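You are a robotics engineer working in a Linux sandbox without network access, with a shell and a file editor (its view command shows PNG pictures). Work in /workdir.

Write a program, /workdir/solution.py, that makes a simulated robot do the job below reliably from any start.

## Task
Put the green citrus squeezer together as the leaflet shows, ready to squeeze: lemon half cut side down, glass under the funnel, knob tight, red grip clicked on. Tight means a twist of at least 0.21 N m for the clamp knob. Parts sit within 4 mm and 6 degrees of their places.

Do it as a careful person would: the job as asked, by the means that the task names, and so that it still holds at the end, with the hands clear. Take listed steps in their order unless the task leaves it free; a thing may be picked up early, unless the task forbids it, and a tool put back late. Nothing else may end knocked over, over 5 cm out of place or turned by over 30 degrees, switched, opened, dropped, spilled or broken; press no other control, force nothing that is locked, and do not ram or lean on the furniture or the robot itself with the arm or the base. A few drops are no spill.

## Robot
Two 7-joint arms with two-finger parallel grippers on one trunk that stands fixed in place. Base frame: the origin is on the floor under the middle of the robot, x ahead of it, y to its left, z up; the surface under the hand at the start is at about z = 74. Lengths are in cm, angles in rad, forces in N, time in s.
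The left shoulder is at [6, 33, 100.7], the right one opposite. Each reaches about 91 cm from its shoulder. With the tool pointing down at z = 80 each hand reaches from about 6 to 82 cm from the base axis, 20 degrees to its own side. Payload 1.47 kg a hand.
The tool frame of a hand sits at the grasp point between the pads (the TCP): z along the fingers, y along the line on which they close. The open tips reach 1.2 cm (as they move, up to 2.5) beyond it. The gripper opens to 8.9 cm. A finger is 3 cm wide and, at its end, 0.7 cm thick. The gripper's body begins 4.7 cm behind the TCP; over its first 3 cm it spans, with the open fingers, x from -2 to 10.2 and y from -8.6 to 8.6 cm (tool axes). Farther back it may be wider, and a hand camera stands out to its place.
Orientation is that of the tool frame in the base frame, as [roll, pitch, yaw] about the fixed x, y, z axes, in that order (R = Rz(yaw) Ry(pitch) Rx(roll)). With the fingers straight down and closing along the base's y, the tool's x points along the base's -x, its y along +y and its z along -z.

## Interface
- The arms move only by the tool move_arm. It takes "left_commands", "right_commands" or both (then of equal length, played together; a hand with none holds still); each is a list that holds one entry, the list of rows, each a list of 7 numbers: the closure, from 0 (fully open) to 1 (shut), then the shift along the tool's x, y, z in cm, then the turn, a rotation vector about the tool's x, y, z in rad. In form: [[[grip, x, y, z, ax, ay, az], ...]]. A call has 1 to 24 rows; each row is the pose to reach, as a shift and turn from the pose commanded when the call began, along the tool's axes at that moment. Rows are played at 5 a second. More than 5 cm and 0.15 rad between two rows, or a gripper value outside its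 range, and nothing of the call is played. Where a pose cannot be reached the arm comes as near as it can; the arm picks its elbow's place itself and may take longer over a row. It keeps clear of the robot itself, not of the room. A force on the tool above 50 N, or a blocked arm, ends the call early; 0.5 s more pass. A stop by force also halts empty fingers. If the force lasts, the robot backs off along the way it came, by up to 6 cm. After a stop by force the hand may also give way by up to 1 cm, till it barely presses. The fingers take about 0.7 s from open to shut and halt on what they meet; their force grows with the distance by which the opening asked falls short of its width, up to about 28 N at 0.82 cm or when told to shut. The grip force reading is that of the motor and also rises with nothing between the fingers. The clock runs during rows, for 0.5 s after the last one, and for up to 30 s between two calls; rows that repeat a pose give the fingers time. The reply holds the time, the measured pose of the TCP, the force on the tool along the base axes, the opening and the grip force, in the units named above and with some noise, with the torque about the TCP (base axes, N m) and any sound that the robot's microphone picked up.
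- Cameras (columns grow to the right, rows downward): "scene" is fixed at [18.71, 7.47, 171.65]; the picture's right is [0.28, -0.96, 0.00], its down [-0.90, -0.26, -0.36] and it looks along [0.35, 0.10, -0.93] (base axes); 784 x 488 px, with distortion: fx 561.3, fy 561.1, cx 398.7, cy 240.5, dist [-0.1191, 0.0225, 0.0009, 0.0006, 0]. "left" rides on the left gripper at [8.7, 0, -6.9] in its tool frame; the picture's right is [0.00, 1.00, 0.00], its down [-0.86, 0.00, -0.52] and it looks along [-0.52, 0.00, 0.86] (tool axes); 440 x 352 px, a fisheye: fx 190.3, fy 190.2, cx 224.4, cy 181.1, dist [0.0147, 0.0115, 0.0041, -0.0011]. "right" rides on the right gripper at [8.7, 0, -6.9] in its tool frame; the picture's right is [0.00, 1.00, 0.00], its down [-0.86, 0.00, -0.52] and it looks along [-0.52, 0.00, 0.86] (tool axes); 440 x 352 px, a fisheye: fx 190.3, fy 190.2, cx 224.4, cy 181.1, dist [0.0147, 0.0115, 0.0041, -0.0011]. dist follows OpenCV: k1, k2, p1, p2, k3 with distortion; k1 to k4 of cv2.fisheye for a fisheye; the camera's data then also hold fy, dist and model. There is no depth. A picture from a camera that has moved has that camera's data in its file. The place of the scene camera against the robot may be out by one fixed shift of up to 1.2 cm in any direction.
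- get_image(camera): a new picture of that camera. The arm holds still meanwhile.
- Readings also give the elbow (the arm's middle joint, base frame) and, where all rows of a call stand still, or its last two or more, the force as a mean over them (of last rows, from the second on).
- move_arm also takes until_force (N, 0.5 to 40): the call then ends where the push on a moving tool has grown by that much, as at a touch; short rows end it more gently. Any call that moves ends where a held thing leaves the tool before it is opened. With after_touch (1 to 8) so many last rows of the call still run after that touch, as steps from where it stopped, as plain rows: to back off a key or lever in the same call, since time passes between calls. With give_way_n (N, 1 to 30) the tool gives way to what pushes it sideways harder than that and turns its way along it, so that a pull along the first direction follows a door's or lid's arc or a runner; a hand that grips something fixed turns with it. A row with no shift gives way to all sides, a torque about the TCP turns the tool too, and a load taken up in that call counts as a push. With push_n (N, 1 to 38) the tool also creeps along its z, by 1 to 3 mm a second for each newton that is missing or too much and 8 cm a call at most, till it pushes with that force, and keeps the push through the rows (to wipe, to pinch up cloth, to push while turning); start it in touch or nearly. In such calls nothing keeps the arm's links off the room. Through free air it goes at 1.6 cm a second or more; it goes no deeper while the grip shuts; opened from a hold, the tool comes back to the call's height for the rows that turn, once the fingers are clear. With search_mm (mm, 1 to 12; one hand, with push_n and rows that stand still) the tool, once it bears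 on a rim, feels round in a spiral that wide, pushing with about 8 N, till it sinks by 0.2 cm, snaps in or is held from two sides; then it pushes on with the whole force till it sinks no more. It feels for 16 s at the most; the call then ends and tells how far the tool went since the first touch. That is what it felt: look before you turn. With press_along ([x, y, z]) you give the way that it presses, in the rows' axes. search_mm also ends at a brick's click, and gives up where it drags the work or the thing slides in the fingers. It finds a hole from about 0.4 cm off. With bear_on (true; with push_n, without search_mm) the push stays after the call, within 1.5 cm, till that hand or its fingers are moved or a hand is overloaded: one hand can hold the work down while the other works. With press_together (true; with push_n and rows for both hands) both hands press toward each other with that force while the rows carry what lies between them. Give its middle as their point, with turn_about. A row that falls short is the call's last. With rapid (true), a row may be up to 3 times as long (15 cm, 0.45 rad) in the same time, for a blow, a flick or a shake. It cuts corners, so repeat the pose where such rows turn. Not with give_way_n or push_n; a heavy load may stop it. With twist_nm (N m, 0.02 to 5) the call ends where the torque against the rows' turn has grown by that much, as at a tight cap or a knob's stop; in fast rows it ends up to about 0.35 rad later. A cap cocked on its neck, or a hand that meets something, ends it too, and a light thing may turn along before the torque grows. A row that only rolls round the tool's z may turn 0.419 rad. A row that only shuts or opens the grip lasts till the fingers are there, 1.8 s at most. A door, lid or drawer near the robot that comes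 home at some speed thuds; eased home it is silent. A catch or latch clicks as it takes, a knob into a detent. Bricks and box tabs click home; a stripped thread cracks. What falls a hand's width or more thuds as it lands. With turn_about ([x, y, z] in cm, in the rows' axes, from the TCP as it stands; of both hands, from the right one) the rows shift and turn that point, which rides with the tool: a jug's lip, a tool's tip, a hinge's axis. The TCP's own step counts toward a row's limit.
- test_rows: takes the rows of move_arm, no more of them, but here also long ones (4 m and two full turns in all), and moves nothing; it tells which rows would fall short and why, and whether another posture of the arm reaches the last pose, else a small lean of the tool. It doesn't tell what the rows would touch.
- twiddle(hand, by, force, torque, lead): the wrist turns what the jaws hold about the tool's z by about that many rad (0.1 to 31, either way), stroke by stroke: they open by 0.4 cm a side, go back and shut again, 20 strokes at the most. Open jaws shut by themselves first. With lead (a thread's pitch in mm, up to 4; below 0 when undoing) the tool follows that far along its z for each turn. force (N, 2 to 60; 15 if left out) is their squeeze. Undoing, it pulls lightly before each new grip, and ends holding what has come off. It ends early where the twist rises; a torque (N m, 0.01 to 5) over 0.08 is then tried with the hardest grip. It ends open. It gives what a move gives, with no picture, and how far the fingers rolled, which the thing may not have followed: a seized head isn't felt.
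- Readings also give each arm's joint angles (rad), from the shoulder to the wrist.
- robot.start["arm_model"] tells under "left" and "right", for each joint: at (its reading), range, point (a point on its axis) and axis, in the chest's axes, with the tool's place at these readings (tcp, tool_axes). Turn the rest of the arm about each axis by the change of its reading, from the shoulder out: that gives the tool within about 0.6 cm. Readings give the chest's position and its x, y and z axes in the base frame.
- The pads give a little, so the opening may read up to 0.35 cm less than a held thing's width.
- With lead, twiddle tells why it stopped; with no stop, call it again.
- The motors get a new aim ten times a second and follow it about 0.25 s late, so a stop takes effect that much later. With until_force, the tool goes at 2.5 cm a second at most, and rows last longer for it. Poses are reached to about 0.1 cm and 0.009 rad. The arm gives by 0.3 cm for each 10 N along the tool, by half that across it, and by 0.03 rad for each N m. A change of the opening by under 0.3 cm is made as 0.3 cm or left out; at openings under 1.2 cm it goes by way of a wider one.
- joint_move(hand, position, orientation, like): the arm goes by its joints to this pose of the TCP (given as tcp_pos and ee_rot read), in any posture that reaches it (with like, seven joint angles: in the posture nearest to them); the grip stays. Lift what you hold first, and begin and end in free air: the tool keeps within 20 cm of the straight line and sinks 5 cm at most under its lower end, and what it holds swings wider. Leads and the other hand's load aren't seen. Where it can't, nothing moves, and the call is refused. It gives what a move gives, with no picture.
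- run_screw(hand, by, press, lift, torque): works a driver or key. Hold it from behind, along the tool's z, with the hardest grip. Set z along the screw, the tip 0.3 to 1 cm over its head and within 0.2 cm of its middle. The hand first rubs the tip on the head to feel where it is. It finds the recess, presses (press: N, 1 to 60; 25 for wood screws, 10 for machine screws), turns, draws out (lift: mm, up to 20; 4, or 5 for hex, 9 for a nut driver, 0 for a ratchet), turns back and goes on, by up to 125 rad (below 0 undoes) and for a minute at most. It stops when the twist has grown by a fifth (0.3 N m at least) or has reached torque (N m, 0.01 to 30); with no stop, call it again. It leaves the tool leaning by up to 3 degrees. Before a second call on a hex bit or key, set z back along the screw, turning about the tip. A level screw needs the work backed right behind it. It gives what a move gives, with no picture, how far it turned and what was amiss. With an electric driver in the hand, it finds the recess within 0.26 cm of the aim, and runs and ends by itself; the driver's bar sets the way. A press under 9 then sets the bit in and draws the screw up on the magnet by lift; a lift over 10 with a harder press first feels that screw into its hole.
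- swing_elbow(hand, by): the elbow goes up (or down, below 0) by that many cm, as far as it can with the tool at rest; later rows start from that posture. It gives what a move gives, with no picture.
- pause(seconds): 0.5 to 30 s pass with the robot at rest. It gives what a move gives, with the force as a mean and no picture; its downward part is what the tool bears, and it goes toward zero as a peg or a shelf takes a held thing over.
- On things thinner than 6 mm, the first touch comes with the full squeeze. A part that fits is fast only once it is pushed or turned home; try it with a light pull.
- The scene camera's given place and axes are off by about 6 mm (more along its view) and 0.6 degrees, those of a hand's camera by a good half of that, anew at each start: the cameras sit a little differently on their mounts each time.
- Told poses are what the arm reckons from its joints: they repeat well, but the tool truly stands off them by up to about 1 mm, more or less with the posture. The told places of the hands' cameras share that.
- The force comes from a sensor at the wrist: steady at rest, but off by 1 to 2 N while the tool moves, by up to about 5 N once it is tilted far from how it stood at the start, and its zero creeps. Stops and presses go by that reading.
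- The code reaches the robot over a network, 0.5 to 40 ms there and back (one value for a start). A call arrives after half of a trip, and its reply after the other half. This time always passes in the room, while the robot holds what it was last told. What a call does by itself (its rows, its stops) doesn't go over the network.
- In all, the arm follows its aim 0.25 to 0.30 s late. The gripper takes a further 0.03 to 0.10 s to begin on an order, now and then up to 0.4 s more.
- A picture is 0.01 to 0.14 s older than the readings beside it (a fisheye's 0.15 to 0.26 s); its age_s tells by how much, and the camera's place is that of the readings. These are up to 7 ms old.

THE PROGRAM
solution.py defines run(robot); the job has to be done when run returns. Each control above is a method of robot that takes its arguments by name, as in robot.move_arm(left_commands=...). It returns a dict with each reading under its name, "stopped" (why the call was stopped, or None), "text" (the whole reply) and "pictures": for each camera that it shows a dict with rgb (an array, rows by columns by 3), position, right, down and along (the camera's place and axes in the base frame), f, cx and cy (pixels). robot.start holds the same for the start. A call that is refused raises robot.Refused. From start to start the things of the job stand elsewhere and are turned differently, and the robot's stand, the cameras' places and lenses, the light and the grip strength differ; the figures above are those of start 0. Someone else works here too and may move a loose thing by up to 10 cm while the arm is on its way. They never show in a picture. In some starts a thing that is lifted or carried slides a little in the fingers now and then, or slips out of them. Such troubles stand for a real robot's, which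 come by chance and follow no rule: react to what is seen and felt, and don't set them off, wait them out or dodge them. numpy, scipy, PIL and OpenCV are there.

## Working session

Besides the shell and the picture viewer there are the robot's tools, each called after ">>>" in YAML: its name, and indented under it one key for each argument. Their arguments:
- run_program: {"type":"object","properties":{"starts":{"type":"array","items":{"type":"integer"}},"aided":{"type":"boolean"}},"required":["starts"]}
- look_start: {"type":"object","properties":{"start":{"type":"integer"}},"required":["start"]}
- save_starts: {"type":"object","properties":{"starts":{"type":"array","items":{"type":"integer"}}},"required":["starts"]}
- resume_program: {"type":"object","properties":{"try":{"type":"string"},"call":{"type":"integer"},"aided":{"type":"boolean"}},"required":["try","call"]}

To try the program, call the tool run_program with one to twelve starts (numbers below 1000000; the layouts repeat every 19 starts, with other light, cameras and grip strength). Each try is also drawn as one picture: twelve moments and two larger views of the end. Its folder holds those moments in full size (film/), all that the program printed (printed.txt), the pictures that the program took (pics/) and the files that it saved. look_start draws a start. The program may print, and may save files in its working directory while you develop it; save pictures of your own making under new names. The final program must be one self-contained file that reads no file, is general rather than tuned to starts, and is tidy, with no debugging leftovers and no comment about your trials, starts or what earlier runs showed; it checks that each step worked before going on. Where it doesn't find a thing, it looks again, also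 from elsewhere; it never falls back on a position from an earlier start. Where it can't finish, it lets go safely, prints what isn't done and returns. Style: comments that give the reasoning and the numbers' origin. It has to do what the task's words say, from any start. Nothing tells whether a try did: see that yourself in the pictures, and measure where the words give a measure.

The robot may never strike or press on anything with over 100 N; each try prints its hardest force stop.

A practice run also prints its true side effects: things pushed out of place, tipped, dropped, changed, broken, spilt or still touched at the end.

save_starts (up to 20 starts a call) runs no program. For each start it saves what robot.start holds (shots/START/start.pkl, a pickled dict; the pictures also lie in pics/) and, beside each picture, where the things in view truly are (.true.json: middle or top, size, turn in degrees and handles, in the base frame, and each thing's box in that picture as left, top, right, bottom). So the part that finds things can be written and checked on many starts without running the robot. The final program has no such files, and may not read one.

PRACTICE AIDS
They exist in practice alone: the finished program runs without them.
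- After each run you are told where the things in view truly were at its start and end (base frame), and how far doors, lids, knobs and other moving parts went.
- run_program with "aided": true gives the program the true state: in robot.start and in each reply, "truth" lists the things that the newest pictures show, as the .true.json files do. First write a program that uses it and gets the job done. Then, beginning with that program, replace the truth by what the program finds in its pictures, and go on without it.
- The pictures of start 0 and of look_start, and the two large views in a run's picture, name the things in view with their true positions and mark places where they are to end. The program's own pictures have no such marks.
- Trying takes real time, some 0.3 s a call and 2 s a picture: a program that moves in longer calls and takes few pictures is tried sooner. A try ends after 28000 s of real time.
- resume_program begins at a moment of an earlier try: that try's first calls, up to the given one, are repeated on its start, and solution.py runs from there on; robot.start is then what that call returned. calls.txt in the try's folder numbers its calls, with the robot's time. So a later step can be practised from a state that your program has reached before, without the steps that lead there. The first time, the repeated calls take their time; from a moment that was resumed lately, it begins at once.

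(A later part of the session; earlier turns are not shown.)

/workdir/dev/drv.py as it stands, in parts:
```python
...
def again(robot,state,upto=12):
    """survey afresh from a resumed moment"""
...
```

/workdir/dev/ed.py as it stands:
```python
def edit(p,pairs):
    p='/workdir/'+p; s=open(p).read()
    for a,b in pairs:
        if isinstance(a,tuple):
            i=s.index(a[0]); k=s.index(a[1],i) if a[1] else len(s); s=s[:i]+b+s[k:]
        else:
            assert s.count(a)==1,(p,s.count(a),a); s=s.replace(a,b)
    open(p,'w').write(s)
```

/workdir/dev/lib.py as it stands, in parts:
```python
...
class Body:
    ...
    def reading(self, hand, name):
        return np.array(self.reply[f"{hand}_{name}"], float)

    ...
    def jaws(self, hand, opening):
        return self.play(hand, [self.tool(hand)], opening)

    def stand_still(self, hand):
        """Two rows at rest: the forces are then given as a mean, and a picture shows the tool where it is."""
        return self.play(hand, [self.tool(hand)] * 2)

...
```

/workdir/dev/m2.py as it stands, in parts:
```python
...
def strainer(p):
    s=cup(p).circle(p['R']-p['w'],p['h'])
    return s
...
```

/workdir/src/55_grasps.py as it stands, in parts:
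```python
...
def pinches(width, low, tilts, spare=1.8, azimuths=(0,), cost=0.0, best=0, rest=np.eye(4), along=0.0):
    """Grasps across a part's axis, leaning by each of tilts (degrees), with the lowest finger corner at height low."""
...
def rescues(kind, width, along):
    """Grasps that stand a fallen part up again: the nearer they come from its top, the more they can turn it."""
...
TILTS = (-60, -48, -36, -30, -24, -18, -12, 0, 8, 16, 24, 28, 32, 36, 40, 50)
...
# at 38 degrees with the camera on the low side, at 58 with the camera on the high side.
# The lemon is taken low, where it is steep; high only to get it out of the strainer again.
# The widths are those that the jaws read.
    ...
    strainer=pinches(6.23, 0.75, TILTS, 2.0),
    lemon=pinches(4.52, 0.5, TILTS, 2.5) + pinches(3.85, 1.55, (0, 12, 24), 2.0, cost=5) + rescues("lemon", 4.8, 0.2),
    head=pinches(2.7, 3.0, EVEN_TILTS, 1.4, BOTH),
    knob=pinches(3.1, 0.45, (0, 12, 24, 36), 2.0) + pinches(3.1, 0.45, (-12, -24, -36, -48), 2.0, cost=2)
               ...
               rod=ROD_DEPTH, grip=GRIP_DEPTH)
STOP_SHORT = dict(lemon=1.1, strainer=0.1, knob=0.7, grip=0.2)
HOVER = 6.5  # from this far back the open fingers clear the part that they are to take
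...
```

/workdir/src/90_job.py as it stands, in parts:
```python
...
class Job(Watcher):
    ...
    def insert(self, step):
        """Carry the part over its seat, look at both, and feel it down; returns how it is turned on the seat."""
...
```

```bash
cd /workdir; sed -n 1,300p src/90_job.py
```

```text
# ---------------------------------------------------------------- the job

PITCH = 0.125  # of the stud's thread
ENOUGH, TIGHT = 0.27, 0.33  # N m: the task's 0.21 plus the thread's own friction, and that plus the sensor's noise
KNOB_OPENING = 4.3  # half a cm clear of its corners
CUPS = ("dish", "glass", "funnel", "strainer", "lemon")  # these sit loosely, and can be taken out again
PRESSES = pinches(0, GRIP_LENGTH, (0, 40, 55, 70))  # shut fingers on the top of the red grip
Way = namedtuple("Way", "cost hand grasp turn wider")  # turn leaves the part as it is; wider adds to the opening


class Slipped(Moved):
    """A part has left the fingers."""


class Job(Watcher):
    def __init__(self, robot):
        super().__init__(robot)
        self.grasp = self.first_seen = None  # how the carried part is held, and how its hand's camera saw that
        self.wary = self.strained = 0  # how many more small steps the knob gets, and how many it has resisted
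        self.tight = False
        self.reseated, self.unconfirmed = [], []

    # ---- taking a part

    def seat_costs(self, step, hand, holds, gap):
        room = self.room(hand, step.part, parked=True)
        stops = [step.stops(turn, hold) for hold in holds for turn in step.turns]
        costs = ease(self.arms[hand], self.rest[hand], stops, room, gap + 1).reshape(len(holds), -1)
        if step.part.kind == "knob":  # the hand should go 240 degrees round it before a joint nears its end
            costs += [0.5 * np.maximum(16 - run_lengths(row < 1.2), 0) for row in costs]
        return costs

    def seatable(self, step):
        """For each hand and grasp, the cost of getting the part from there onto its seat."""
        grasps = GRASPS[step.part.kind]
        return {hand: self.seat_costs(step, hand, [g.at for g in grasps], grasps[0].width).min(1).clip(max=DETOUR)
                for hand in HANDS}

    def ways_to_take(self, part, at, costs):
        """The ways to take the part at this pose, the easiest first; costs are those of going on to its seat."""
        ways, turns = [], pick_turns(part.kind, at)
        for hand in HANDS:
            room = self.room(hand, part, parked=True)
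            for grasp, cost in zip(GRASPS[part.kind], costs[hand]):
                if grasp.up @ at[2, :3] > 0.9:
                    stops = [pick_stops(at @ turn @ grasp.at) for turn, _ in turns]
                    total = ease(self.arms[hand], self.rest[hand], stops, room, grasp.opening)
                    total += cost + grasp.cost + np.array([wider for _, wider in turns])
                    ways += [Way(total[i], hand, grasp, *turns[i]) for i in np.argsort(total)[:2] if np.isfinite(total[i])]
        return sorted(ways, key=lambda way: way.cost)

    def fetch(self, step, skip):
        """Take the part so that it can go onto its seat; where no grasp does for both, put it down better first.

        After a failure the best ways are skipped, so that it isn't just repeated.
        """
        part, costs = step.part, self.seatable(step)
        for _ in range(4):
            ways = self.ways_to_take(part, part.pose, costs)
            direct = [way for way in ways if way.cost < DETOUR]
            if self.pick(part, (direct[skip:] + direct[:skip])[:8] + ways[len(direct):][:8]).cost < DETOUR:
                return
            self.set_down(part, costs)
        raise NoWay(f"the {part.kind} can't be taken so that it goes onto its seat")

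    def reach_for(self, part, ways):
        """Bring a hand over the part by the first of the ways that has a path; returns that way."""
        for way in ways:
            goal = part.pose @ way.turn @ way.grasp.at
            self.park(other(way.hand))
            try:
                self.travel(way.hand, [backed(goal, HOVER)], lambda hover: straight(hover, goal), way.grasp.opening + way.wider)
                return way
            except NoWay:
                continue
        raise NoWay(f"no hand gets at the {part.kind}")

    def check_part(self, part, picture):
        """Measure the part once more from just above it: someone may have moved it meanwhile."""
        kept = part.pose
        if part.kind == "rod":
            view = TopView(picture)
            poses = [spun("rod", kept, a) for a in np.arange(-4, 5) * 0.025]
            score, part.pose = max((likeness("rod", at, [view], 1) for at in poses), key=lambda r: r[0])
        else:
            score = measure(on_table(part, 0.3, 0.05), [picture], self.things)
        self.note("hover", part.kind, score, (inv(kept) @ part.pose))
        if score < 0.4 * CLEARNESS[part.kind]:
            part.pose = kept
            raise Moved([part])
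        if part.kind == "grip" and face(part, [picture], self.things):
            raise Stuck("the grip lies the other way round")

    def pick(self, part, ways):
        """Take the part off its rest; returns the way that was used."""
        way = _, hand, grasp, turn, _ = self.reach_for(part, ways)
        picture, hover = self.snap(hand), self.tool(hand)
        self.check_part(part, picture)
        self.check_loose(picture, part)
        goal = part.pose @ turn @ grasp.at
        self.line(hand, backed(goal, HOVER - 1))
        if self.feel(hand, goal[:3, 3] - self.tool(hand)[:3, 3], force=6) > 0.4:
            self.line(hand, hover, 1.2)
            raise Moved([part])
        self.line(hand, goal)
        if not self.close_on(hand, part, grasp):
            gap = self.gap(hand)
            self.jaws(hand, grasp.opening)
            self.line(hand, hover, 1.2)
            self.wrong_width(part, gap)
        # The jaws have centred the part between them; across that it stayed where it was measured.
        lift = 6 if part.middle[2] > TABLE + 8 else 4  # the funnel's spout has to clear the bracket
        held = inv(self.tool(hand)) @ part.pose @ turn
        part.pose, part.carrier, self.grasp = shifted(held, -(held @ grasp.at)[1, 3] * EY), hand, grasp
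        self.stand_still(hand)
        self.first_seen = self.seen_in_hand(part, part.pose, self.snap(hand), (0.1, 0.05, 0.1, 0.01, 0.02, 0.01))
        self.carry(hand, lift * EZ)
        self.check_hold(part, self.snap(hand))
        return way

    def close_on(self, hand, part, grasp):
        """Shut the jaws on the part; returns whether they then hold something of its width."""
        if part.kind == "lemon":
            # It is soft, so it is met slowly and gets about 6 N: the jaws press with 24 N for each cm.
            for opening in (grasp.width + 0.45, grasp.width + 0.1, grasp.width - 0.26):
                self.jaws(hand, opening)
            self.stand_still(hand)
        else:
            self.jaws(hand, 0)
        self.note("closed", part.kind, self.gap(hand), self.reading(hand, "gripper_force"))
        tolerance = 0.17 if part.kind == "dish" else 0.3  # the strainer is 0.3 cm wider
        return abs(self.gap(hand) - grasp.width) < tolerance and self.reading(hand, "gripper_force") > 2

    def wrong_width(self, part, gap):
        """The jaws tell what pictures may confuse: the rod's two ends, and dish from strainer."""
        twin = next((t for t in self.things if t.kind == "strainer" and t not in self.fitted), None)
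        if part.kind == "rod" and 1.3 < gap < 1.9:
            part.pose = spun("rod", part.pose, np.pi)
        elif part.kind == "dish" and twin and abs(gap - GRASPS["strainer"][0].width) < 0.12:
            part.pose, twin.pose = twin.pose, part.pose
        else:
            raise Moved([part])
        raise Stuck(f"the {part.kind} isn't as it looked")

    # ---- holding it

    def seen_in_hand(self, part, near, picture, doubt):
        """The part as the hand's own camera sees it; the doubt's z is down the pads and its y is their axis."""
        ghost, up = Thing(part.kind, near, part.carrier), picture.tools[part.carrier][2]
        pivot = pose((0, 0, 1.5), EY * np.arctan2(-up[0], -up[2]))
        measure(Unknown(ghost, doubt, pivot), [picture], [t for t in self.things if t is not part])
        return ghost

    def check_hold(self, part, picture):
        """Follow a part that has slid or swung between the pads.

        One camera misjudges a part a little, but always alike, so only the change since it was taken counts;
        and only where the old outline has lost its edges, as a slide of 2 mm makes it.
        """
        seen = self.seen_in_hand(part, self.first_seen.pose, picture, (0.03, 0.01, 0.35, 0.003, 0.06, 0.003))
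        others = [t for t in self.things if t is not part]
        before, now = (np.prod(support(ghost, [picture], others)) for ghost in (self.first_seen, seen))
        self.note("hold", before, now, seen.pose @ inv(self.first_seen.pose), seen.middle - self.first_seen.middle)
        if before < 0.6 * now:
            self.note("SLID")
            part.pose, self.first_seen = seen.pose @ inv(self.first_seen.pose) @ part.pose, seen

    def play(self, hand, poses, opening=None, **options):
        """Every move also checks that the hand still has its part."""
        stopped, part = super().play(hand, poses, opening, **options), self.load(hand)
        if part and (self.gap(hand) < self.grasp.width - 0.55 or self.reading(hand, "gripper_force") < 0.5):
            self.let_go(hand)
            raise Slipped([part])
        return stopped

    def carry(self, hand, way):
        self.line(hand, shifted(self.tool(hand), way), 1.2, rest=2)

    def let_go(self, hand):
        part = self.load(hand)
        part.pose, part.carrier = self.tool(hand) @ part.pose, None
        self.jaws(hand, self.grasp.width + 1.2)

    def back_off(self, hand):
        self.line(hand, backed(self.tool(hand), 5), 1.2, rest=2)

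    def free_places(self, part):
        """Places on the table with room for the part and the fingers, those in easy reach and close by first."""
        radius, here = part.shape.ball[1], self.tool(part.carrier)[:3, 3]
        points = GRID[::8, ::8][grown(self.top, -radius - 1)[::8, ::8]]
        skin = np.vstack([apply(t.pose, t.shape.skin)[:, :2] for t in self.things if t is not part])
        clear = np.minimum(cKDTree(skin).query(points[:, :2])[0] - radius, 7)
        cost = 0.1 * np.linalg.norm(points - here, axis=1) + 0.2 * np.abs(points[:, 0] - 52) - clear
        places = []
        for i in np.argsort(cost):
            if clear[i] > 2 and len(places) < 8 and all(np.linalg.norm(points[i] - p) > 5 for p in places):
                places.append(points[i])
        return places

    def places_to_put(self, part, costs):
        """Costs, tool poses and the part's poses afterwards; the costs include taking it again, if those are given."""
        hand, places, found = part.carrier, self.free_places(part), []
        room = self.room(hand, parked=True)
        for put, lies in puttings(part.kind):
            centred = pose(-apply(lies, part.shape.ball[0]) * (1, 1, 0))
            frames = [yawed(k * np.pi / 6, place) @ centred for place in places for k in range(12)]
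            tools = [frame @ put @ inv(part.pose) for frame in frames]
            cost = ease(self.arms[hand], self.rest[hand], [pick_stops(tool) for tool in tools], room, self.grasp.opening)
            cost += 0.02 * np.arange(len(frames)) + 3 * put[2, 3]
            for i in np.argsort(cost)[:min(30, np.isfinite(cost).sum())]:
                ways = self.ways_to_take(part, frames[i] @ lies, costs) if costs else []
                again = ways[0].cost if ways else 3 * DETOUR * bool(costs)
                found.append((cost[i] + again, tools[i], frames[i] @ lies))
                if sum(total < DETOUR for total, _, _ in found) > 2:
                    return found
        return found

    def set_down(self, part, costs=None):
        """Put the carried part on the table: where it is easiest to take for its seat, if the costs of that are given."""
        hand, places = part.carrier, sorted(self.places_to_put(part, costs), key=lambda place: place[0])[:4]
        goals = [shifted(tool, 2.5 * EZ) for _, tool, _ in places]
        goal = self.travel(hand, goals)
        self.feel(hand, -4.5 * EZ, 1.7)
        self.let_go(hand)
        self.back_off(hand)
        part.pose = next(lies for over, (_, _, lies) in zip(goals, places) if over is goal)

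    # ---- fitting it

    def insert(self, step):
        """Carry the part over its seat, look at both, and feel it down; returns how it is turned on the seat."""
        part, hand = step.part, step.part.carrier
        cost = self.seat_costs(step, hand, [inv(part.pose)], self.grasp.width)[0]
        turns = [step.turns[i] for i in np.argsort(cost)[:3] if np.isfinite(cost[i])]
        goals = [step.tool_at(step.lead + 1.5, turn, inv(part.pose)) for turn in turns]
        down = (step.short + 0.3 - step.lead - 1.5) * step.seat[:3, 2]
        goal = self.travel(hand, goals, lambda over: straight(over, shifted(over, down)))
        turn = next(turn for turn, over in zip(turns, goals) if over is goal)
        picture = self.snap(hand)
        self.check_hold(part, picture)
        self.check_stand(picture)
        self.settle(hand, step.tool_at(step.lead + 0.6, turn, inv(part.pose)))
        if not (self.ease_in if part.kind in ("dish", "strainer") else self.lower)(step, hand):
            self.carry(hand, (step.lead + 1.5 - self.height(step)) * step.seat[:3, 2])
            raise Stuck(f"the {part.kind} doesn't go home")
        return turn

    def height(self, step):
        """How far the carried part is above its seat."""
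        return (inv(step.seat) @ self.tool(step.part.carrier) @ step.part.pose)[2, 3]

    def lower(self, step, hand):
        """Feel the part down to its seat; where it bears on a rim or binds before that, feel round and push."""
        axis, past = step.seat[:3, 2], 0.0 if step.part.kind == "lemon" else 0.45
        for attempt in range(6):
            before = self.height(step)
            if attempt:
                self.jolted = True
                along = -self.tool(hand)[:3, :3].T @ axis
                self.play(hand, [self.tool(hand)], push_n=6, search_mm=4, press_along=along.tolist())
                self.note("searched", inv(step.seat) @ self.tool(hand) @ step.part.pose, self.reply["text"][:0])
            if self.height(step) > step.short + 0.3:
                self.feel(hand, (step.short - past - self.height(step)) * axis, past + 0.3)
            self.note("lowered", self.height(step), self.reading(hand, "contact_force"))
            if self.height(step) < step.short + 0.35 or (attempt > 1 and self.height(step) > before - 0.5):
                break
        return self.height(step) < step.short + 0.35

    def torque(self, hand, about):
        """The torque on the tool about a point, in N m."""
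        lever = (self.tool(hand)[:3, 3] - about) / 100
        return self.reading(hand, "moment") + np.cross(lever, self.reading(hand, "contact_force"))

    def ease_in(self, step, hand):
        """Dish and strainer have 1 to 2 mm of play, and swing between the pads when one side bears on the seat's rim.

        So they go down by about 1 mm at a time, and where they bear, the torque tells which way to shift them.
        """
        self.stand_still(hand)
        foot, axis = step.seat[:3, 3] + step.lead * EZ, step.seat[:3, 2]
        idle, unloaded = self.torque(hand, foot), self.reading(hand, "contact_force")[2]
        way = (step.lead - self.height(step)) * axis
        for _ in range(24):
            self.line(hand, shifted(self.tool(hand), way), rest=2)
            bears = self.reading(hand, "contact_force")[2] - unloaded > 1.0
            self.note("eased", inv(step.seat) @ self.tool(hand) @ step.part.pose, self.reading(hand, "contact_force")[2] - unloaded, self.torque(hand, foot) - idle)
            if self.height(step) < (0.25 if bears else 0.05):
                return True
            way = 0.05 * axis - 0.1 * unit(np.cross(EZ, self.torque(hand, foot) - idle)) if bears else -0.13 * axis
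        return False

    # ---- the knob

    def twist(self, hand):
        """The torque against tightening, about the stud."""
        return self.torque(hand, self.stand.pose[:3, 3])[2]

    def arc(self, hand, middle, angle):
```

```bash
cd /workdir; sed -n 300,600p src/90_job.py
```

```text
    def arc(self, hand, middle, angle):
        """Poses that take the tool round the upright through middle; above 0 is clockwise, down the thread."""
        count, tool = max(1, int(np.ceil(abs(angle) / 0.135))), self.tool(hand)
        return [shifted(turned_about(tool, middle, -EZ * a), -EZ * PITCH * max(a, 0) / (2 * np.pi))
                for a in np.arange(1, count + 1) * angle / count]

    def free_arc(self, hand, knob, middle, direction):
        """How far the tool can go round that way before a joint ends or the hand meets the head."""
        arc = self.arc(hand, middle, direction * 4.05)
        arm, room, Q, free = self.arms[hand], self.room(hand, knob), self.joints(hand)[None], 0.0
        for at in arc:
            Q, error = arm.track(Q, at[None], 4)
            if error[0] > 0.08 or arm.room(Q)[0] < 0.1 or room.clearance(*arm.balls(Q, KNOB_OPENING))[0] < 0.05:
                break
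            free += 4.05 / len(arc)
        return free

    def stroke(self, hand, knob):
        """Take the knob and turn it as far as the wrist goes; returns the angle, and whether the knob seems tight.

        The hand bears down with 3 to 6 N, which starts the thread and keeps the stand from rocking and turning along.
        The stop by twist overshoots and turns back, so it only serves to tell that the knob has come down: from there
        it goes by 0.08 rad (0.07 N m) at a time, and the twist is read at rest.
        """
        idle, unloaded, middle = self.twist(hand), self.reading(hand, "contact_force")[2], knob.pose[:3, 3]
        self.jaws(hand, 0)
        start, room, turned = self.tool(hand), self.free_arc(hand, knob, middle, 1), 0.0
        for _ in range(80):
            if room - turned < 0.1:
                break
            light = self.reading(hand, "contact_force")[2] - unloaded < 4 and self.tool(hand)[2, 3] > start[2, 3] - 0.2
            rows = [shifted(at, -0.1 * light * EZ) for at in self.arc(hand, middle, 0.08 if self.wary else room - turned)]
            if self.wary:
                self.play(hand, rows)
            elif self.play(hand, rows, twist_nm=0.12):
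                self.wary = 8
            self.stand_still(hand)
            turned, twist = wrap(-yaw_of(self.tool(hand) @ inv(start)) - room / 2) + room / 2, self.twist(hand) - idle
            self.wary, self.strained = 8 if twist > 0.1 else max(self.wary - 1, 0), self.strained + (twist > ENOUGH)
            self.note("   twist", turned, twist, self.gap(hand), self.wary, self.reading(hand, "contact_force"))
            if twist > TIGHT or (twist > ENOUGH and self.strained > 4):
                return turned, True
        return turned, False

    def swing_back(self, hand, knob):
        """Take the open jaws back by whole flats, and centre them on the knob as the views from both ends show it.

        The stand creeps by a mm or so with each stroke; a hand that kept its old circle would rock it ever more.
        """
        pictures = [self.snap(hand)]
        back = np.floor(self.free_arc(hand, knob, knob.pose[:3, 3], -1) / (np.pi / 4)) * np.pi / 4
        if back:
            rows = self.arc(hand, knob.pose[:3, 3], -back)
            self.play(hand, rows + rows[-1:] * 2)
            pictures.append(self.snap(hand))
        seen = Thing("knob", yawed(yaw_of(self.tool(hand) @ inv(self.grasp.at)), knob.pose[:3, 3]))
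        doubt = Unknown(seen, (0.15, 0.15, 0.07, 0, 0, 0.08))
        score = measure(doubt, pictures, [t for t in self.things if t is not knob])
        self.note("knob", back, score, doubt.x[[0, 1, 2, 5]], seen.pose[2, 3] - TABLE - SHOULDER, self.reading(hand, "contact_force"), self.true(seen))
        if score < 0.3:
            raise Moved([self.stand])
        self.move_stand(shifted(self.stand.pose, doubt.x[:3] * (1, 1, 0)))
        knob.pose, self.jolted = seen.pose, True
        self.line(hand, knob.pose @ self.grasp.at, rest=2)

    def screw(self, hand, knob):
        """Turn the knob down in strokes; the stud has about six turns of thread, so ten are too many."""
        self.wary = self.strained = turned = 0
        self.stand_still(hand)
        while turned < 63 and not self.tight:
            self.swing_back(hand, knob)
            angle, tight = self.stroke(hand, knob)
            twist, turned = self.twist(hand), turned + (angle if angle > 0.3 else 10)  # it mustn't go on for ever
            self.jaws(hand, KNOB_OPENING)
            self.stand_still(hand)
            knob.pose[2, 3] = max(knob.pose[2, 3] - PITCH * angle / (2 * np.pi), self.stand.pose[2, 3] + SHOULDER - 0.05)
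            self.note("   opened", turned, twist - self.twist(hand))
            # It is the knob that resists if the twist goes with the grip, and it is tight only when it is down.
            self.tight = tight and twist - self.twist(hand) > ENOUGH - 0.03 and knob.pose[2, 3] < TABLE + SHOULDER + 0.35

    def tighten(self, attempt):
        """The first attempt finds the fingers still round the knob."""
        knob = self.fitted[-1]
        hand = min(HANDS, key=lambda h: np.linalg.norm(self.tool(h)[:3, 3] - knob.middle))
        if attempt:
            self.search_stand()
            costs = self.seatable(Step(knob, self.stand, pose(SHOULDER * EZ)))
            _, hand, self.grasp, turn, _ = self.reach_for(knob, self.ways_to_take(knob, knob.pose, costs)[:8])
            self.feel(hand, (knob.pose @ turn @ self.grasp.at)[:3, 3] - self.tool(hand)[:3, 3])
        try:
            self.screw(hand, knob)
        finally:
            self.jaws(hand, KNOB_OPENING)
            self.back_off(hand)
        if not self.tight:
            raise Stuck("the knob doesn't get tight")

    # ---- the red grip

    def click(self, grip):
        """Press the red grip home with the shut fingers, 2 mm (under 7 N) at a time, until it is heard to snap."""
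        axis = grip.pose[:3, 2]
        for hand in sorted(HANDS, key=lambda h: np.linalg.norm(self.tool(h)[:3, 3] - grip.middle)):
            poses = [shifted(grip.pose @ turn @ press.at, 2 * axis) for press in PRESSES for turn in ROUND]
            cost = ease(self.arms[hand], self.rest[hand], [[at, shifted(at, -2.5 * axis)] for at in poses],
                        self.room(hand, grip, parked=True), 0)
            cost += 0.5 * np.array([np.linalg.norm(rotvec((inv(self.tool(hand)) @ at)[:3, :3])) for at in poses])
            goals = [poses[i] for i in np.argsort(cost)[:4] if np.isfinite(cost[i])]
            if goals:
                break
        self.park(other(hand))
        self.travel(hand, goals, opening=0)
        idle = self.reading(hand, "contact_force")
        self.feel(hand, -3.5 * axis, force=3)
        for _ in range(30):
            push = (self.reading(hand, "contact_force") - idle) @ axis
            self.note("press", push, inv(grip.pose) @ self.tool(hand), self.sounds)
            if self.clicked or push > 42:
                break
            self.line(hand, shifted(self.tool(hand), -0.2 * axis), rest=1)
        self.line(hand, shifted(self.tool(hand), 3 * axis), 1)
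        if not self.clicked:
            raise Stuck("the grip hasn't clicked")

    @property
    def clicked(self):
        return any("snap" in sound or "click" in sound for sound in self.sounds)

    # ---- checking it

    def seen_on_seat(self, part, pictures):
        """The fitted part as the pictures have it, their support for that, and its shift and lean from its place."""
        seen, sunk = Thing(part.kind, part.pose), part.kind in ("dish", "funnel", "strainer")
        lean = 0.07 if sunk else 0.01  # only these can jam askew
        doubt = Unknown(seen, (0.25, 0.25, 0.12, lean, lean, 0.04))
        score = measure(doubt, pictures, [t for t in self.things if t is not part])
        shift, lean = np.linalg.norm(doubt.x[:3]), angle_between(seen.pose[:3, 2], EZ) * sunk
        self.note("seated", len(pictures), score, doubt.x[:3], np.degrees(lean))
        return seen, score, shift, lean

    def check_seated(self, part, pictures):
        """Look at the part on its seat: in the pictures at hand, and from two sides more where they leave a doubt."""
        _, score, shift, lean = self.seen_on_seat(part, pictures)
        if score > 0.42 and shift < 0.3 and lean < 0.075 and part.kind not in ("strainer", "lemon"):
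            return
        seen, score, shift, lean = self.seen_on_seat(part, pictures + self.inspect(part))
        if score < 0.4 * CLEARNESS[part.kind]:
            self.fitted.remove(part)
            if self.search([part]) or not pictures:
                raise Stuck(f"the {part.kind} has fallen off")
            self.fitted.append(part)  # it is nowhere else, and the hand felt it go home
            self.things.append(part)
        elif part.kind not in CUPS or (shift < 0.36 and lean < 0.09):
            return  # the limits are 4 mm and 6 degrees; the bracket itself droops by 2
        elif self.reseated.count(part) < 2:
            self.fitted.remove(part)
            self.reseated.append(part)
            part.pose = seen.pose
            raise Stuck(f"the {part.kind} sits askew")
        self.unconfirmed.append(part.kind)

    def measure_host(self, host):
        """Funnel, head and rod have play in their seats: measure them as they have come to sit."""
        sigma = dict(funnel=(0.15, 0.15, 0.1, 0.025, 0.025, 0), head=(0.1, 0.1, 0.05, 0.01, 0.01, 0.06),
                     rod=(0.1, 0.1, 0.1, 0.04, 0.04, 0.3))[host.kind]
        seen, pictures = Thing(host.kind, host.pose), self.inspect(host)
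        score = measure(Unknown(seen, sigma, host.pose.copy()), pictures, [t for t in self.things if t is not host])
        self.note("host", host.kind, len(pictures), score, inv(host.pose) @ seen.pose)
        if pictures and score < 0.3:
            self.search_stand()
        elif pictures:
            host.pose = seen.pose

    # ---- step by step

    def next_step(self):
        """The leaflet's next step, with the part of its kind that is in hand or else nearest to the stand."""
        kind, host, place = STEPS[len(self.fitted)]
        if not any(t.kind == kind for t in self.loose):
            if self.vain_searches > 3 or not self.search([Thing(kind, self.stand.pose)]):
                raise Stuck(f"the {kind} is nowhere to be seen")
        part = min((t for t in self.loose if t.kind == kind),
                   key=lambda t: (t.carrier is None, np.linalg.norm(t.middle - self.stand.middle)))
        return Step(part, next(t for t in [self.stand] + self.fitted if t.kind == host), place)

    def mount(self, step, attempt):
        part = step.part
        if self.jolted:
            self.search_stand()
        if part.carrier is None:
            if step.host is not self.stand:
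                self.measure_host(step.host)
            self.fetch(step, attempt // 2)
        hand, self.sounds = part.carrier, []
        turn = self.insert(step)
        self.let_go(hand)
        self.fitted.append(part)
        if part.kind != "knob":
            part.pose = step.seat @ turn
            self.back_off(hand)
            self.check_seated(part, [self.snap(hand)])

    def recover(self, trouble):
        """Make the state known again before a step is tried anew."""
        if isinstance(trouble, Slipped):
            step = self.next_step()
            if np.linalg.norm((step.part.pose - step.seat)[:2, 3]) < 2 and step.part.kind != "knob":
                step.part.pose = step.seat  # it may well have fallen into place
                self.fitted.append(step.part)
                return self.check_seated(step.part, [])
        if isinstance(trouble, Moved):
            self.search(trouble.things)
        elif not isinstance(trouble, Nudged):
            for part in [t for t in self.loose if t.carrier]:
                self.set_down(part, self.seatable(self.next_step()))

    def insist(self, action, attempts=8):
        """Try an action, given the attempt's number, until it works."""
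        trouble = None
        for attempt in range(attempts):
            try:
                if trouble:
                    self.recover(trouble)
                return action(attempt)
            except Stuck as error:
                trouble = error
                self.note("TROUBLE", str(error), self.reply["stopped"], self.sounds)
        raise trouble

    def advance(self):
        done = len(self.fitted)
        self.insist(lambda attempt: len(self.fitted) > done or self.mount(self.next_step(), attempt))
        if self.fitted[-1].kind == "knob":
            self.insist(self.tighten, 3)
        elif self.fitted[-1].kind == "grip":
            self.insist(lambda _: self.clicked or self.click(self.fitted[-1]), 3)

    def assemble(self):
        self.survey()
        while len(self.fitted) < len(STEPS):
            self.advance()

    def withdraw(self):
        """Put down what a hand still holds, and take both hands away."""
        for hand in sorted(HANDS, key=lambda h: self.tool(h)[2, 3]):
            try:
                if self.load(hand):
                    self.set_down(self.load(hand))
                self.park(hand)
            except Stuck:
                if self.load(hand):
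                    self.feel(hand, (TABLE - self.tool(hand)[2, 3]) * EZ)
                    self.let_go(hand)
                self.rise()

    def undone(self):
        left = [f"{kind} not fitted" for kind, _, _ in STEPS[len(self.fitted):]]
        left += ["knob not tight"] * (not self.tight) + ["grip not clicked on"] * (len(left) > 0 or not self.clicked)
        return left + [f"{kind} not seen to sit right" for kind in self.unconfirmed]


def run(robot):
    job = Job(robot)
    try:
        job.assemble()
    except Stuck as trouble:
        print(f"Stopped: {trouble}.")
    finally:
        job.withdraw()
    print("Not done: " + ", ".join(job.undone()) if job.undone() else "The squeezer is ready.")
```

```bash
cd /workdir; cat src/30_parts.py | sed -n 1,140p; cat src/60_body.py
```

```text
# ---------------------------------------------------------------- the kit
# Sizes were measured on the parts with the hand cameras. Each part's frame has
# its origin at the bottom of its mating axis and z the way it points when
# fitted. The stand's frame is at the foot of the column, x toward the dish.

CUP_AXIS = 6.25  # from the column to the axis that dish, glass, funnel and lemon share
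SHOULDER = 22.2  # where the square column ends and the threaded stud begins
STUD_TOP = 23.8
SOCKET = pose((3.86, 3.0, 7.31), EY * np.radians(-20))  # mouth of the lever socket, in the head's frame
ROD_STUB, ROD_COLLAR, ROD_LENGTH = 3.15, 4.95, 11.8  # ends of the short stub, the hex collar and the shaft
GRIP_LENGTH = 5.8
ROD_DEPTH = 2.1  # how far the rod goes into its socket
GRIP_DEPTH = 2.55  # how far the red grip goes over the rod


def base_shape():
    side = [(-2.9, 3.82), (-2.23, 4.99), (-1.21, 5.6), (8.91, 6.32), (10.52, 5.74), (11.64, 4.73), (12.37, 3.28)]
    plate = [(x, -y) for x, y in side] + side[::-1]
    s = Shape(0.3).block(plate, 0.3, 1.33, weight=0).loop(plate, 1.33).loop(plate, 0.3)
    return s.circle(2.07, 1.41, 0.5).circle(1.46, 4.72, 0.5).lathe([(2.05, 1.35), (1.42, 4.75)])


def stand_shape():
    s = base_shape()
    s.block(square(0.74), 4.7, SHOULDER - 0.2, weight=0).loop(square(0.76), SHOULDER - 0.18, trim=0.1)
    for corner in square(0.72):
        s.line((*corner, 5.5), (*corner, SHOULDER - 0.3))
    s.lathe([(0.38, SHOULDER), (0.38, STUD_TOP - 0.06)]).circle(0.37, STUD_TOP - 0.06)
    return s.at(pose((CUP_AXIS, 0, 0))).circle(3.14, 1.41, 0.5)


def dish_shape():
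    s = Shape().circle(2.96, 1.3).circle(2.66, 0.28).circle(2.7, 0, 0.3)
    return s.lathe([(2.7, 0), (2.96, 1.3)], capped(frustum_planes(2.64, 0.25, 2.9, 1.3), 0.25, 2), 0.5)


def glass_shape():
    """Its rim's two edges and its thick foot show; its sides hardly do."""
    s = Shape().circle(2.64, 5.65, 0.5).circle(2.31, 5.65, 0.5).circle(1.85, 1.04).circle(2.13, 0.1)
    return s.lathe([(2.1, 0), (2.15, 0.5)], weight=0).lathe([(2.15, 0.5), (2.64, 5.62)], weight=0.15, opaque=False)


def sleeve_shape():
    s = Shape().circle(1.43, 4.74).circle(1.4, 0.05).circle(1.13, 4.85, 0.3)
    return s.lathe([(1.4, 0), (1.42, 4.76)])


def bracket_shape():
    s = Shape().block(square(1.35), 0, 1.8, prism_planes(square(0.88)), inset=0.06).loop(square(0.88), 1.8, 1.5, 0.15)
    s.block(rectangle(1.35, 2.5, -1, 1), 0, 1.8, weight=0)
    s.at(pose((CUP_AXIS, 0, 0))).circle(3.86, 1.82).circle(3.86, 0, 0.5).circle(3.32, 1.75).circle(3.29, 0, 0.5)
    return s.lathe([(3.86, 0), (3.86, 1.82)], frustum_planes(3.29, 0, 3.34, 1.82))


def funnel_shape():
    s = Shape().circle(3.49, 4.36).circle(2.9, 2.49).circle(1.1, 0.89)
    s.lathe([(1.25, 0), (1.25, 0.8)], frustum_planes(1.2, 0, 1.2, 1), 0)
    s.lathe([(1.25, 0.8), (3.02, 2.2)], frustum_planes(1.1, 0.85, 2.92, 2.35), 0)
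    return s.lathe([(3.02, 2.2), (3.5, 4.38)], frustum_planes(2.95, 2.2, 3.2, 4.38), 0.3)


def strainer_shape():
    s = Shape().circle(3.06, 1.58).circle(2.9, 1.68).circle(2.9, 0.27).circle(3.07, 0.04, 0.3)
    return s.lathe([(3.04, 0), (3.08, 1.6)], capped(frustum_planes(2.92, 0.26, 2.9, 1.68), 0.26, 2), 0.5)


def lemon_shape():
    dome = [(2.46 * np.cos(a) ** 0.91, 2.98 * np.sin(a) ** 0.71) for a in np.linspace(0, 1.5, 24)]
    return Shape(0.1).circle(2.44, 0).lathe(dome)


def head_shape():
    s = Shape().block(square(1.35), 0, 6.0, prism_planes(square(0.87)), inset=0.06).loop(square(0.87), 6.0, 2, 0.15)
    s.block(rectangle(1.35, 3.74, -0.62, 0.62), 2.7, 5.68)
    s.block(rectangle(3.74, 7.6, -1.24, 1.24), 2.4, 5.9, inset=0.08)
    s.at(pose((6.2, 0, 0))).circle(0.595, 8.1).lathe([(0.595, 5.9), (0.595, 8.1)])
    s.circle(2.98, 0).lathe([(2.98, 0), (2.7, 0.8), (2.0, 1.6), (1.0, 2.1)], weight=0)
    s.at(pose((5.01, 0, 4.08), EX * -np.pi / 2)).circle(1.17, 4.06).lathe([(1.17, 1.3), (1.17, 4.06)])
    s.at(SOCKET).circle(0.9, 0).circle(0.52, -0.08, 2)
    return s.lathe([(0.9, -2.2), (0.9, 0)], frustum_planes(0.55, -2, 0.55, 0))


def knob_shape():
    return Shape(0.15).block(polygon(1.6, 8, np.pi / 8), 0.06, 1.9, trim=0.1)


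def rod_shape():
    s = Shape().circle(0.49, 0, 2).lathe([(0.49, 0), (0.49, ROD_STUB)])
    s.block(polygon(0.86, 6, np.pi / 6), ROD_STUB, ROD_COLLAR, trim=0.05)
    return s.lathe([(0.49, ROD_COLLAR), (0.49, ROD_LENGTH - 0.05)]).circle(0.49, ROD_LENGTH - 0.05, 2)


def grip_shape():
    s = Shape().circle(1.19, 0.03, 2).circle(1.12, GRIP_LENGTH - 0.03, 2)
    return s.lathe([(1.2, 0), (1.2, GRIP_LENGTH)])


def leaflet_shape():
    """A board on its lower front edge, leaning back along x."""
    s = Shape(0.8, 1.0).at(pose(turn=EY * np.radians(22)))
    corners = [(0, -21, 0), (0, 21, 0), (0, 21, 28.5), (0, -21, 28.5)]
    for a, b in zip(corners, corners[1:] + corners[:1]):
        s.line(a, b)
    s.block(rectangle(0, 0.4, -21, 21), 0, 28.5, weight=0)
    s.skin = s.skin * (1, 1.04, 1.02) - 0.8 * EX  # it is light and less well measured than the parts
    return s


SHAPES = dict(leaflet=leaflet_shape(), stand=stand_shape(), dish=dish_shape(), glass=glass_shape(), sleeve=sleeve_shape(),
              bracket=bracket_shape(), funnel=funnel_shape(), strainer=strainer_shape(), lemon=lemon_shape(),
              head=head_shape(), knob=knob_shape(), rod=rod_shape(), grip=grip_shape())

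# The leaflet's steps 2 to 13: each part, what it is lined up with, and its place in that one's frame.
# The heights are the sums of the parts below.
STEPS = [("dish", "stand", pose((CUP_AXIS, 0, 1.4))), ("glass", "stand", pose((CUP_AXIS, 0, 1.65))),
         ("sleeve", "stand", pose((0, 0, 4.8))), ("bracket", "stand", pose((0, 0, 9.6))),
         ("funnel", "stand", pose((CUP_AXIS, 0, 8.0))), ("strainer", "funnel", pose((0, 0, 3.65))),
         ("lemon", "stand", pose((CUP_AXIS, 0, 11.95))), ("sleeve", "stand", pose((0, 0, 11.4))),
         ("head", "stand", pose((0, 0, 16.2))), ("knob", "stand", pose((0, 0, SHOULDER))),
         ("rod", "head", SOCKET @ pose((0, 0, -ROD_DEPTH))), ("grip", "rod", pose((0, 0, ROD_LENGTH - GRIP_DEPTH)))]

# How a part lies on the table, before its own shift and turn. The rod rests on
# a flat of its collar and on its long end, so its stub points 2 degrees up.
LYING = dict(rod=pose((0, 0, 0.75), EY * np.radians(92)) @ pose((0, 0, -4.0)),
             grip=pose((0, 0, 1.2), EY * np.pi / 2) @ pose((0, 0, -GRIP_LENGTH / 2)))


def tipped(foot, shoulder):
    """How a round part lies that has fallen over onto two of its edges, each given as (radius, z)."""
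    at = pose(turn=EY * np.arctan2(shoulder[1] - foot[1], shoulder[0] - foot[0]))
    return shifted(at, -apply(at, (foot[0], 0, foot[1]))[2] * EZ)


# How parts come to lie that fall over when they slip from the fingers; the lemon rolls on its dome to 149 degrees.
FALLEN = dict(sleeve=[tipped((1.42, 0), (1.42, 4.76))], glass=[tipped((2.13, 0.1), (2.64, 5.62))],
              funnel=[tipped((1.27, 0), (3.0, 2.28)), tipped((3.02, 2.2), (3.5, 4.38)), tipped((3.5, 4.38), (0, 4.38))],
              lemon=[tipped((1.4, 2.64), (0.54, 3.15)), tipped((0.1, 2.98), (0, 2.98))],
              knob=[tipped((1.48, 0), (1.48, 1.9)), tipped((1.48, 1.9), (0, 1.9))])
LENGTHS = dict(grip=GRIP_LENGTH, knob=1.96, sleeve=4.76)  # of the parts whose outline is the same end for end


# ---------------------------------------------------------------- the robot

class Stuck(Exception):
    """A step can't be done as things are."""


class NoWay(Stuck):
    """No path was found; nothing has been touched."""


class Body:
    """The robot's controls in terms of poses in the base frame, and its newest readings."""

    def __init__(self, robot):
        self.robot, self.reply = robot, robot.start
        self.arms = {hand: Arm(robot.start, hand) for hand in HANDS}
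        self.cameras = {hand: Camera(hand) for hand in HANDS}
        self.closure = dict.fromkeys(HANDS, 0.0)
        self.sounds = []

    def do(self, control, **arguments):
        try:
            self.reply = getattr(self.robot, control)(**arguments)
        except self.robot.Refused as refusal:
            raise NoWay(f"{control} was refused: {refusal}") from None
        if self.reply.get("heard"):
            self.sounds.append(str(self.reply["heard"]))
        return self.reply

    def reading(self, hand, name):
        return np.array(self.reply[f"{hand}_{name}"], float)

    def tool(self, hand):
        return pose(self.reading(hand, "tcp_pos"), Rotation.from_euler("xyz", self.reading(hand, "ee_rot")).as_matrix())

    def gap(self, hand):
        return max(0.0, float(self.reading(hand, "finger_gap")))

    def joints(self, hand):
        return self.reading(hand, "joint angles")

    def whole_arm(self, hand):
        return self.arms[hand].whole(self.joints(hand), self.gap(hand))

    def play(self, hand, poses, opening=None, **options):
        """Take the tool through the poses; returns why it was stopped, or None."""
        if opening is not None:
            self.closure[hand] = float(np.clip(1 - opening / FULL_GAP, 0, 1))
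        poses = list(poses)
        while poses:
            here = self.tool(hand)
            poses = straight(here, poses[0], 4.5, 0.14) + poses[1:]
            steps = np.array([np.r_[T[:3, 3], rotvec(T[:3, :3])] for T in (inv(here) @ T for T in poses[:24])])
            # Far from a call's first pose the rotation vectors spread: begin anew before they pass the limit.
            wide = np.flatnonzero(np.linalg.norm(np.diff(steps[:, 3:], axis=0), axis=1) > 0.148)
            count = wide[0] + 1 if len(wide) else len(steps)
            rows = [[self.closure[hand], *map(float, step)] for step in steps[:count]]
            if self.do("move_arm", **{f"{hand}_commands": [rows]}, **options)["stopped"]:
                return self.reply["stopped"]
            poses = poses[count:]
        return None

    def line(self, hand, goal, step=ROW_SHIFT, rest=0, **options):
        """Go straight to the goal in rows of that step, and stand there for some rows more."""
        return self.play(hand, straight(self.tool(hand), goal, step) + [goal] * rest, **options)

    def feel(self, hand, way, enough=0.15, force=4.0):
        """Go slowly along the way until something is met; returns the distance that is left.

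        A stop takes effect a row late: rows of 2.5 mm keep what that adds under 20 N, and they are half as long over
        the last stretch, where a touch is expected and is enough. Before that a stop counts only when it repeats,
        as the force reading wanders while the tool moves.
        """
        end, left = self.tool(hand)[:3, 3] + way, np.linalg.norm(way)
        for attempt in range(10):
            here, near, goal = (shifted(self.tool(hand), run * unit(way)) for run in (0, max(left - enough, 0), left))
            stopped = self.play(hand, straight(here, near, 0.25) + straight(near, goal, 0.125), until_force=force)
            before, left = left, (end - self.tool(hand)[:3, 3]) @ unit(way)
            if not stopped or left < enough or (attempt and before - left < 0.15):
                break
        return left

    def settle(self, hand, goal):
        """Go to the goal, and once more for what the arm fell short."""
        return self.line(hand, goal, 1.2) or self.line(hand, goal)

    def jaws(self, hand, opening):
        return self.play(hand, [self.tool(hand)], opening)

    def stand_still(self, hand):
        """Two rows at rest: the forces are then given as a mean, and a picture shows the tool where it is."""
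        return self.play(hand, [self.tool(hand)] * 2)

    def snap(self, name):
        data = self.robot.get_image(camera=name)["pictures"][name]
        return Picture(data, self.cameras[name], {h: self.tool(h) for h in HANDS}, {h: self.gap(h) for h in HANDS},
                       {h: self.whole_arm(h) for h in HANDS})
```

```bash
cd /workdir; cat > /tmp/e.py <<'EOF'
import sys; sys.path.insert(0,'dev')
from ed import edit
edit('src/55_grasps.py',[
('''    lemon=pinches(4.52, 0.5, TILTS, 2.5) + pinches(3.85, 1.55, (0, 12, 24), 2.0, cost=5) + rescues("lemon", 4.8, 0.2),
''','''    lemon=pinches(4.72, 0.15, (0, 8, -8, 16), 2.3) + pinches(4.55, 0.15, TILTS[:7] + TILTS[10:], 2.5, cost=1.5)
    + pinches(3.85, 1.55, (0, 12, 24), 2.0, cost=5) + rescues("lemon", 4.8, 0.2),
'''),
("# The lemon is taken low, where it is steep; high only to get it out of the strainer again.",
 "# The lemon is taken low and upright, where the pads meet its steepest part; high only to get it out of the strainer."),
("STOP_SHORT = dict(lemon=1.1,","STOP_SHORT = dict(lemon=1.42,"),
])
edit('src/90_job.py',[
('''        if part.kind == "lemon":
            # It is soft, so it is met slowly and gets about 6 N: the jaws press with 24 N for each cm.
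            for opening in (grasp.width + 0.45, grasp.width + 0.1, grasp.width - 0.26):
                self.jaws(hand, opening)
            self.stand_still(hand)
        else:
''','''        if part.kind == "lemon":
            self.close_gently(hand, grasp.width)
        else:
'''),
('''    def wrong_width(self, part, gap):''','''    def close_gently(self, hand, width):
        """The lemon is soft and gets about 7 N. The jaws add 24 N for each cm, and take no step under 0.3 cm:
        so they step in until they touch it, and take one more run at it if that leaves the grip too light."""
        for opening in width + 0.45 - 0.32 * np.arange(4):
            self.jaws(hand, opening)
            self.stand_still(hand)
            grip = self.reading(hand, "gripper_force")
            if grip > 1:
                break
        if 1 < grip < 6:
            self.jaws(hand, opening + 0.35)
            self.jaws(hand, opening - (7 - grip) / 24)
            self.stand_still(hand)

    def wrong_width(self, part, gap):'''),
])
EOF
python3 /tmp/e.py; cat dev/mk.sh dev/res.sh dev/stub.py; cat dev/drv.py
```

```text
#!/bin/bash
cd /workdir; cat src/*.py > dev/lib.py
#!/bin/bash
# res.sh RUN k upto : solution.py resumes from that state
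cd /workdir; dev/mk.sh
cat > solution.py <<EOT
import os
os.environ['OMP_NUM_THREADS']=os.environ['OPENBLAS_NUM_THREADS']='1'
import sys; sys.path.insert(0,'/workdir/dev')
from drv import *
def run(robot): go(robot,'/workdir/runs/$1/state_$2.pkl',$3)
EOT
grep "== state $2 " runs/$1/notes.txt
import os
os.environ['OMP_NUM_THREADS']=os.environ['OPENBLAS_NUM_THREADS']='1'
import sys; sys.path.insert(0,'/workdir/dev')
from drv import *
def run(robot): go(robot)
from rec import *
import traceback,os
Picture.taken=0
def fmt(x):
    if isinstance(x,np.ndarray) and x.shape==(4,4): return '['+' '.join('%.2f'%v for v in x[:3,3])+' | '+' '.join('%.1f'%v for v in np.degrees(rotvec(x[:3,:3])))+']'
    if isinstance(x,np.ndarray) and x.ndim: return '['+' '.join('%.2f'%v for v in x.ravel())+']'
    if isinstance(x,(float,np.floating,np.ndarray)): return '%.2f'%x
    return str(x)
class Dev(Job):
    tag=''
    def note(s,*w):
        with open('notes.txt','a') as f: print(f'{s.robot.n:4d} p{Picture.taken:<3d} {s.reply["clock"]:6.0f}',*map(fmt,w),file=f)
        if w[0] in('TROUBLE','SLID'): print(s.robot.n,s.tag,*[fmt(x)[:60] for x in w[1:]])
    def do(s,c,**a):
        r=super().do(c,**a)
        ex={k:v for k,v in r.items() if not k.startswith(('left_','right_','chest')) and k not in('text','pictures','truth','clock','arm_model') and v and 'joints allow' not in k}
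        if ex: s.note('     >>',c,str(ex)[:260])
        return r
    def snap(s,n):
        p=super().snap(n); p.number=Picture.taken=Picture.taken+1; e=entry(s,p,s.tag); e['fix']={h:s.cameras[h].fix for h in HANDS}; e['n']=p.number; e['call']=s.robot.n
        with open('pics.pkl','ab') as f: pickle.dump(e,f)
        return p
    def true(s,th):
        at=th.pose if th.carrier is None else s.tool(th.carrier)@th.pose
        m=apply(at,th.shape.ball[0]); c=[t for t in s.robot.truth or [] if NAMES.get(t['name'])==th.kind]
        if c:
            t=min(c,key=lambda t:np.linalg.norm(np.array(t['centre'])-m)); return f"true-mine {fmt(np.array(t['centre'])-m)} yaw {t['yaw']} tilt {t['tilt']}"
        return ''
    def check_hold(s,part,p):
        try: super().check_hold(part,p)
        finally: s.note('      ',s.true(part))
    def check_part(s,part,p):
        try: super().check_part(part,p)
        finally: s.note('      ',s.true(part))
    def check_seated(s,part,p):
        try: return super().check_seated(part,p)
        finally: s.note('      ',s.true(part),'| stand',s.true(s.stand))
    def reach_for(s,part,ways):
        w=super().reach_for(part,ways); h,g=w.hand,w.grasp; T=s.tool(h); s.note('reach',part.kind,h,GRASPS[part.kind].index(g),len(ways),T[:3,3],'tilt',np.degrees(np.arccos(-T[2,2])),'cost',w.cost); return w
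    def save(s,k):
        r=s.robot; s.robot=None; rep=s.reply; s.reply={a:b for a,b in rep.items() if a!='pictures'}; s.n=r.n; s.taken=Picture.taken
        sh=[(t,t.shape) for t in s.things if t.kind in SHAPES]
        for t,_ in sh: t.shape=None
        pickle.dump(s,open(f'state_{k}.pkl','wb')); s.robot=r; s.reply=rep
        for t,x in sh: t.shape=x
        s.note('== state',k,'call',r.n,'cpu',round(time.process_time()))
def resume(robot,state):
    j=pickle.load(open(state,'rb')); j.robot=Counter(robot,j.n); j.reply=robot.start; Picture.taken=j.taken; j.grasp=None; j.__dict__.setdefault('reseated',[]); j.__dict__.setdefault('unconfirmed',[]); j.__dict__.setdefault('tight',False); j.__dict__.setdefault('vain_searches',0)
    for t in j.things: t.shape=t.shape or SHAPES[t.kind]
    return j
def go(robot,state=None,upto=12):
    j=resume(robot,state) if state else Dev(Counter(robot))
    pickle.dump({k:v for k,v in robot.start.items() if k!='pictures'},open('start.pkl','wb'))
    try:
        if not state:
            j.tag='survey'; j.survey(); j.note('found',*[t.kind for t in j.things]); j.save(0)
        for k in range(len(j.fitted),upto):
            j.tag=f'{k}{STEPS[k][0]}'; j.advance(); j.save(k+1)
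        j.withdraw()
        print('DONE' if not j.undone() else j.undone()[:2],j.reply['clock'],'cpu',round(time.process_time()))
    except Stuck as e: print('STUCK',j.tag,j.robot.n,e); j.withdraw()
    except Exception: print('CRASH',j.tag,j.robot.n,traceback.format_exc()[-700:])
def pics(run):
    d=f'/workdir/runs/{run}/'
    class R: start=pickle.load(open(d+'start.pkl','rb'))
    b=Mover(R); P={}
    with open(d+'pics.pkl','rb') as f:
        while True:
            try: e=pickle.load(f)
            except EOFError: break
            b.reply=e['read']; cam=Camera(e['cam']); cam.fix=e['fix'].get(e['cam'],np.eye(4))
            p=Picture(e['pic'],cam,{h:b.tool(h) for h in HANDS},{h:b.gap(h) for h in HANDS},{h:b.whole_arm(h) for h in HANDS})
            p.tag=e['tag']; p.truth=e['truth']; p.read=e['read']; p.things=[Thing(*t) for t in e['things']]; p.loads=[t for t in p.things if t.carrier]; p.call=e['call']; P[e['n']]=p
    return b,P
class Dropper(Dev):
    drops=()
    def do(s,c,**a):
        if c=='move_arm':
            for h in HANDS:
                rows=a.get(h+'_commands'); p=s.load(h)
                if rows and p and p.kind in s.drops and len(rows[0])>=10 and 'until_force' not in a:
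                    s.drops.remove(p.kind); rows=rows[0]; k=int(s.rng.integers(3,min(12,len(rows)-3)))
                    a[h+'_commands']=[[r if i<k else [max(0,1-(s.grasp.width+0.8)/FULL_GAP)]+r[1:] for i,r in enumerate(rows[:k+2])]]
                    r=super().do(c,**a); s.note('DROP',p.kind,k,s.tool(h)[:3,3]); s.reply[h+'_gripper_force']=0; return r
        return super().do(c,**a)
    def truth_of(s,kind):
        return [(t['centre'],t['yaw'],t['tilt']) for t in s.robot.truth or [] if NAMES.get(t['name'])==kind]
def drop_test(robot,kinds):
    j=Dropper(Counter(robot)); j.drops=list(kinds); j.rng=np.random.default_rng(int(time.time()*1e3)%10000)
    pickle.dump({k:v for k,v in robot.start.items() if k!='pictures'},open('start.pkl','wb'))
    j.tag='survey'; j.survey(); j.note('found',*[t.kind for t in j.things]); j.save(0)
    for n,kind in enumerate(kinds):
        j.tag='drop '+kind
        try:
            part=[t for t in j.loose if t.kind==kind][0]
            host,place=[(h,p) for k,h,p in STEPS if k==kind][0]
            step=Step(part,j.stand,place if host=='stand' else pose((CUP_AXIS,0,11.65)))
            j.fetch(step); h=part.carrier
            cost=j.seat_costs(step,h,[inv(part.pose)],j.grasp.width)[0]
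            j.travel(h,[step.tool_at(step.lead+1.5,step.turns[i],inv(part.pose)) for i in np.argsort(cost)[:3]])
            j.set_down(part); print(kind,'not dropped')
        except Slipped:
            at=part.middle; ps=list(j.closer_views([at],30)); tr=j.truth_of(kind)
            j.note('LANDED',kind,at,tr); print(kind,round(at[2]-74),[(t[0][2],t[2]) for t in tr],end='; ')
            j.things.remove(part); j.see_clutter(ps+list(j.overviews()))
        except Exception as e: print(kind,'ERR',repr(e)[:60],end='; ')
    j.withdraw()
def again(robot,state,upto=12):
    """survey afresh from a resumed moment"""
    j=resume(robot,state); j.closure=dict.fromkeys(HANDS,0.0); j.rise(); j.fitted=[]
    st=pickle.load(open(os.path.dirname(state)+'/start.pkl','rb')); pickle.dump(st,open('start.pkl','wb'))
    for c in j.cameras.values(): c.fix=np.eye(4)
    try:
        j.tag='survey'; j.survey(); j.note('found',*[t.kind for t in j.things]); j.save(0)
        for k in range(upto):
            j.tag=f'{k}{STEPS[k][0]}'; j.advance(); j.save(k+1)
        j.withdraw(); print('DONE' if not j.undone() else j.undone()[:2],j.reply['clock'],'cpu',round(time.process_time()))
    except Stuck as e: print('STUCK',j.tag,j.robot.n,e); j.withdraw()
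    except Exception: print('CRASH',j.tag,j.robot.n,traceback.format_exc()[-700:])
```

```bash
cd /workdir; grep -l "TROUBLE the lemon" runs/03[0-9]*/notes.txt runs/02[5-9]*/notes.txt; dev/res.sh 038_start94 6 7
```

```text
runs/033_start59/notes.txt
runs/035_start59/notes.txt
runs/037_start81/notes.txt
runs/038_start85/notes.txt
runs/038_start94/notes.txt
runs/038_start98/notes.txt
runs/026_start38/notes.txt
 263 p61     604 == state 6 call 263 cpu 47
```

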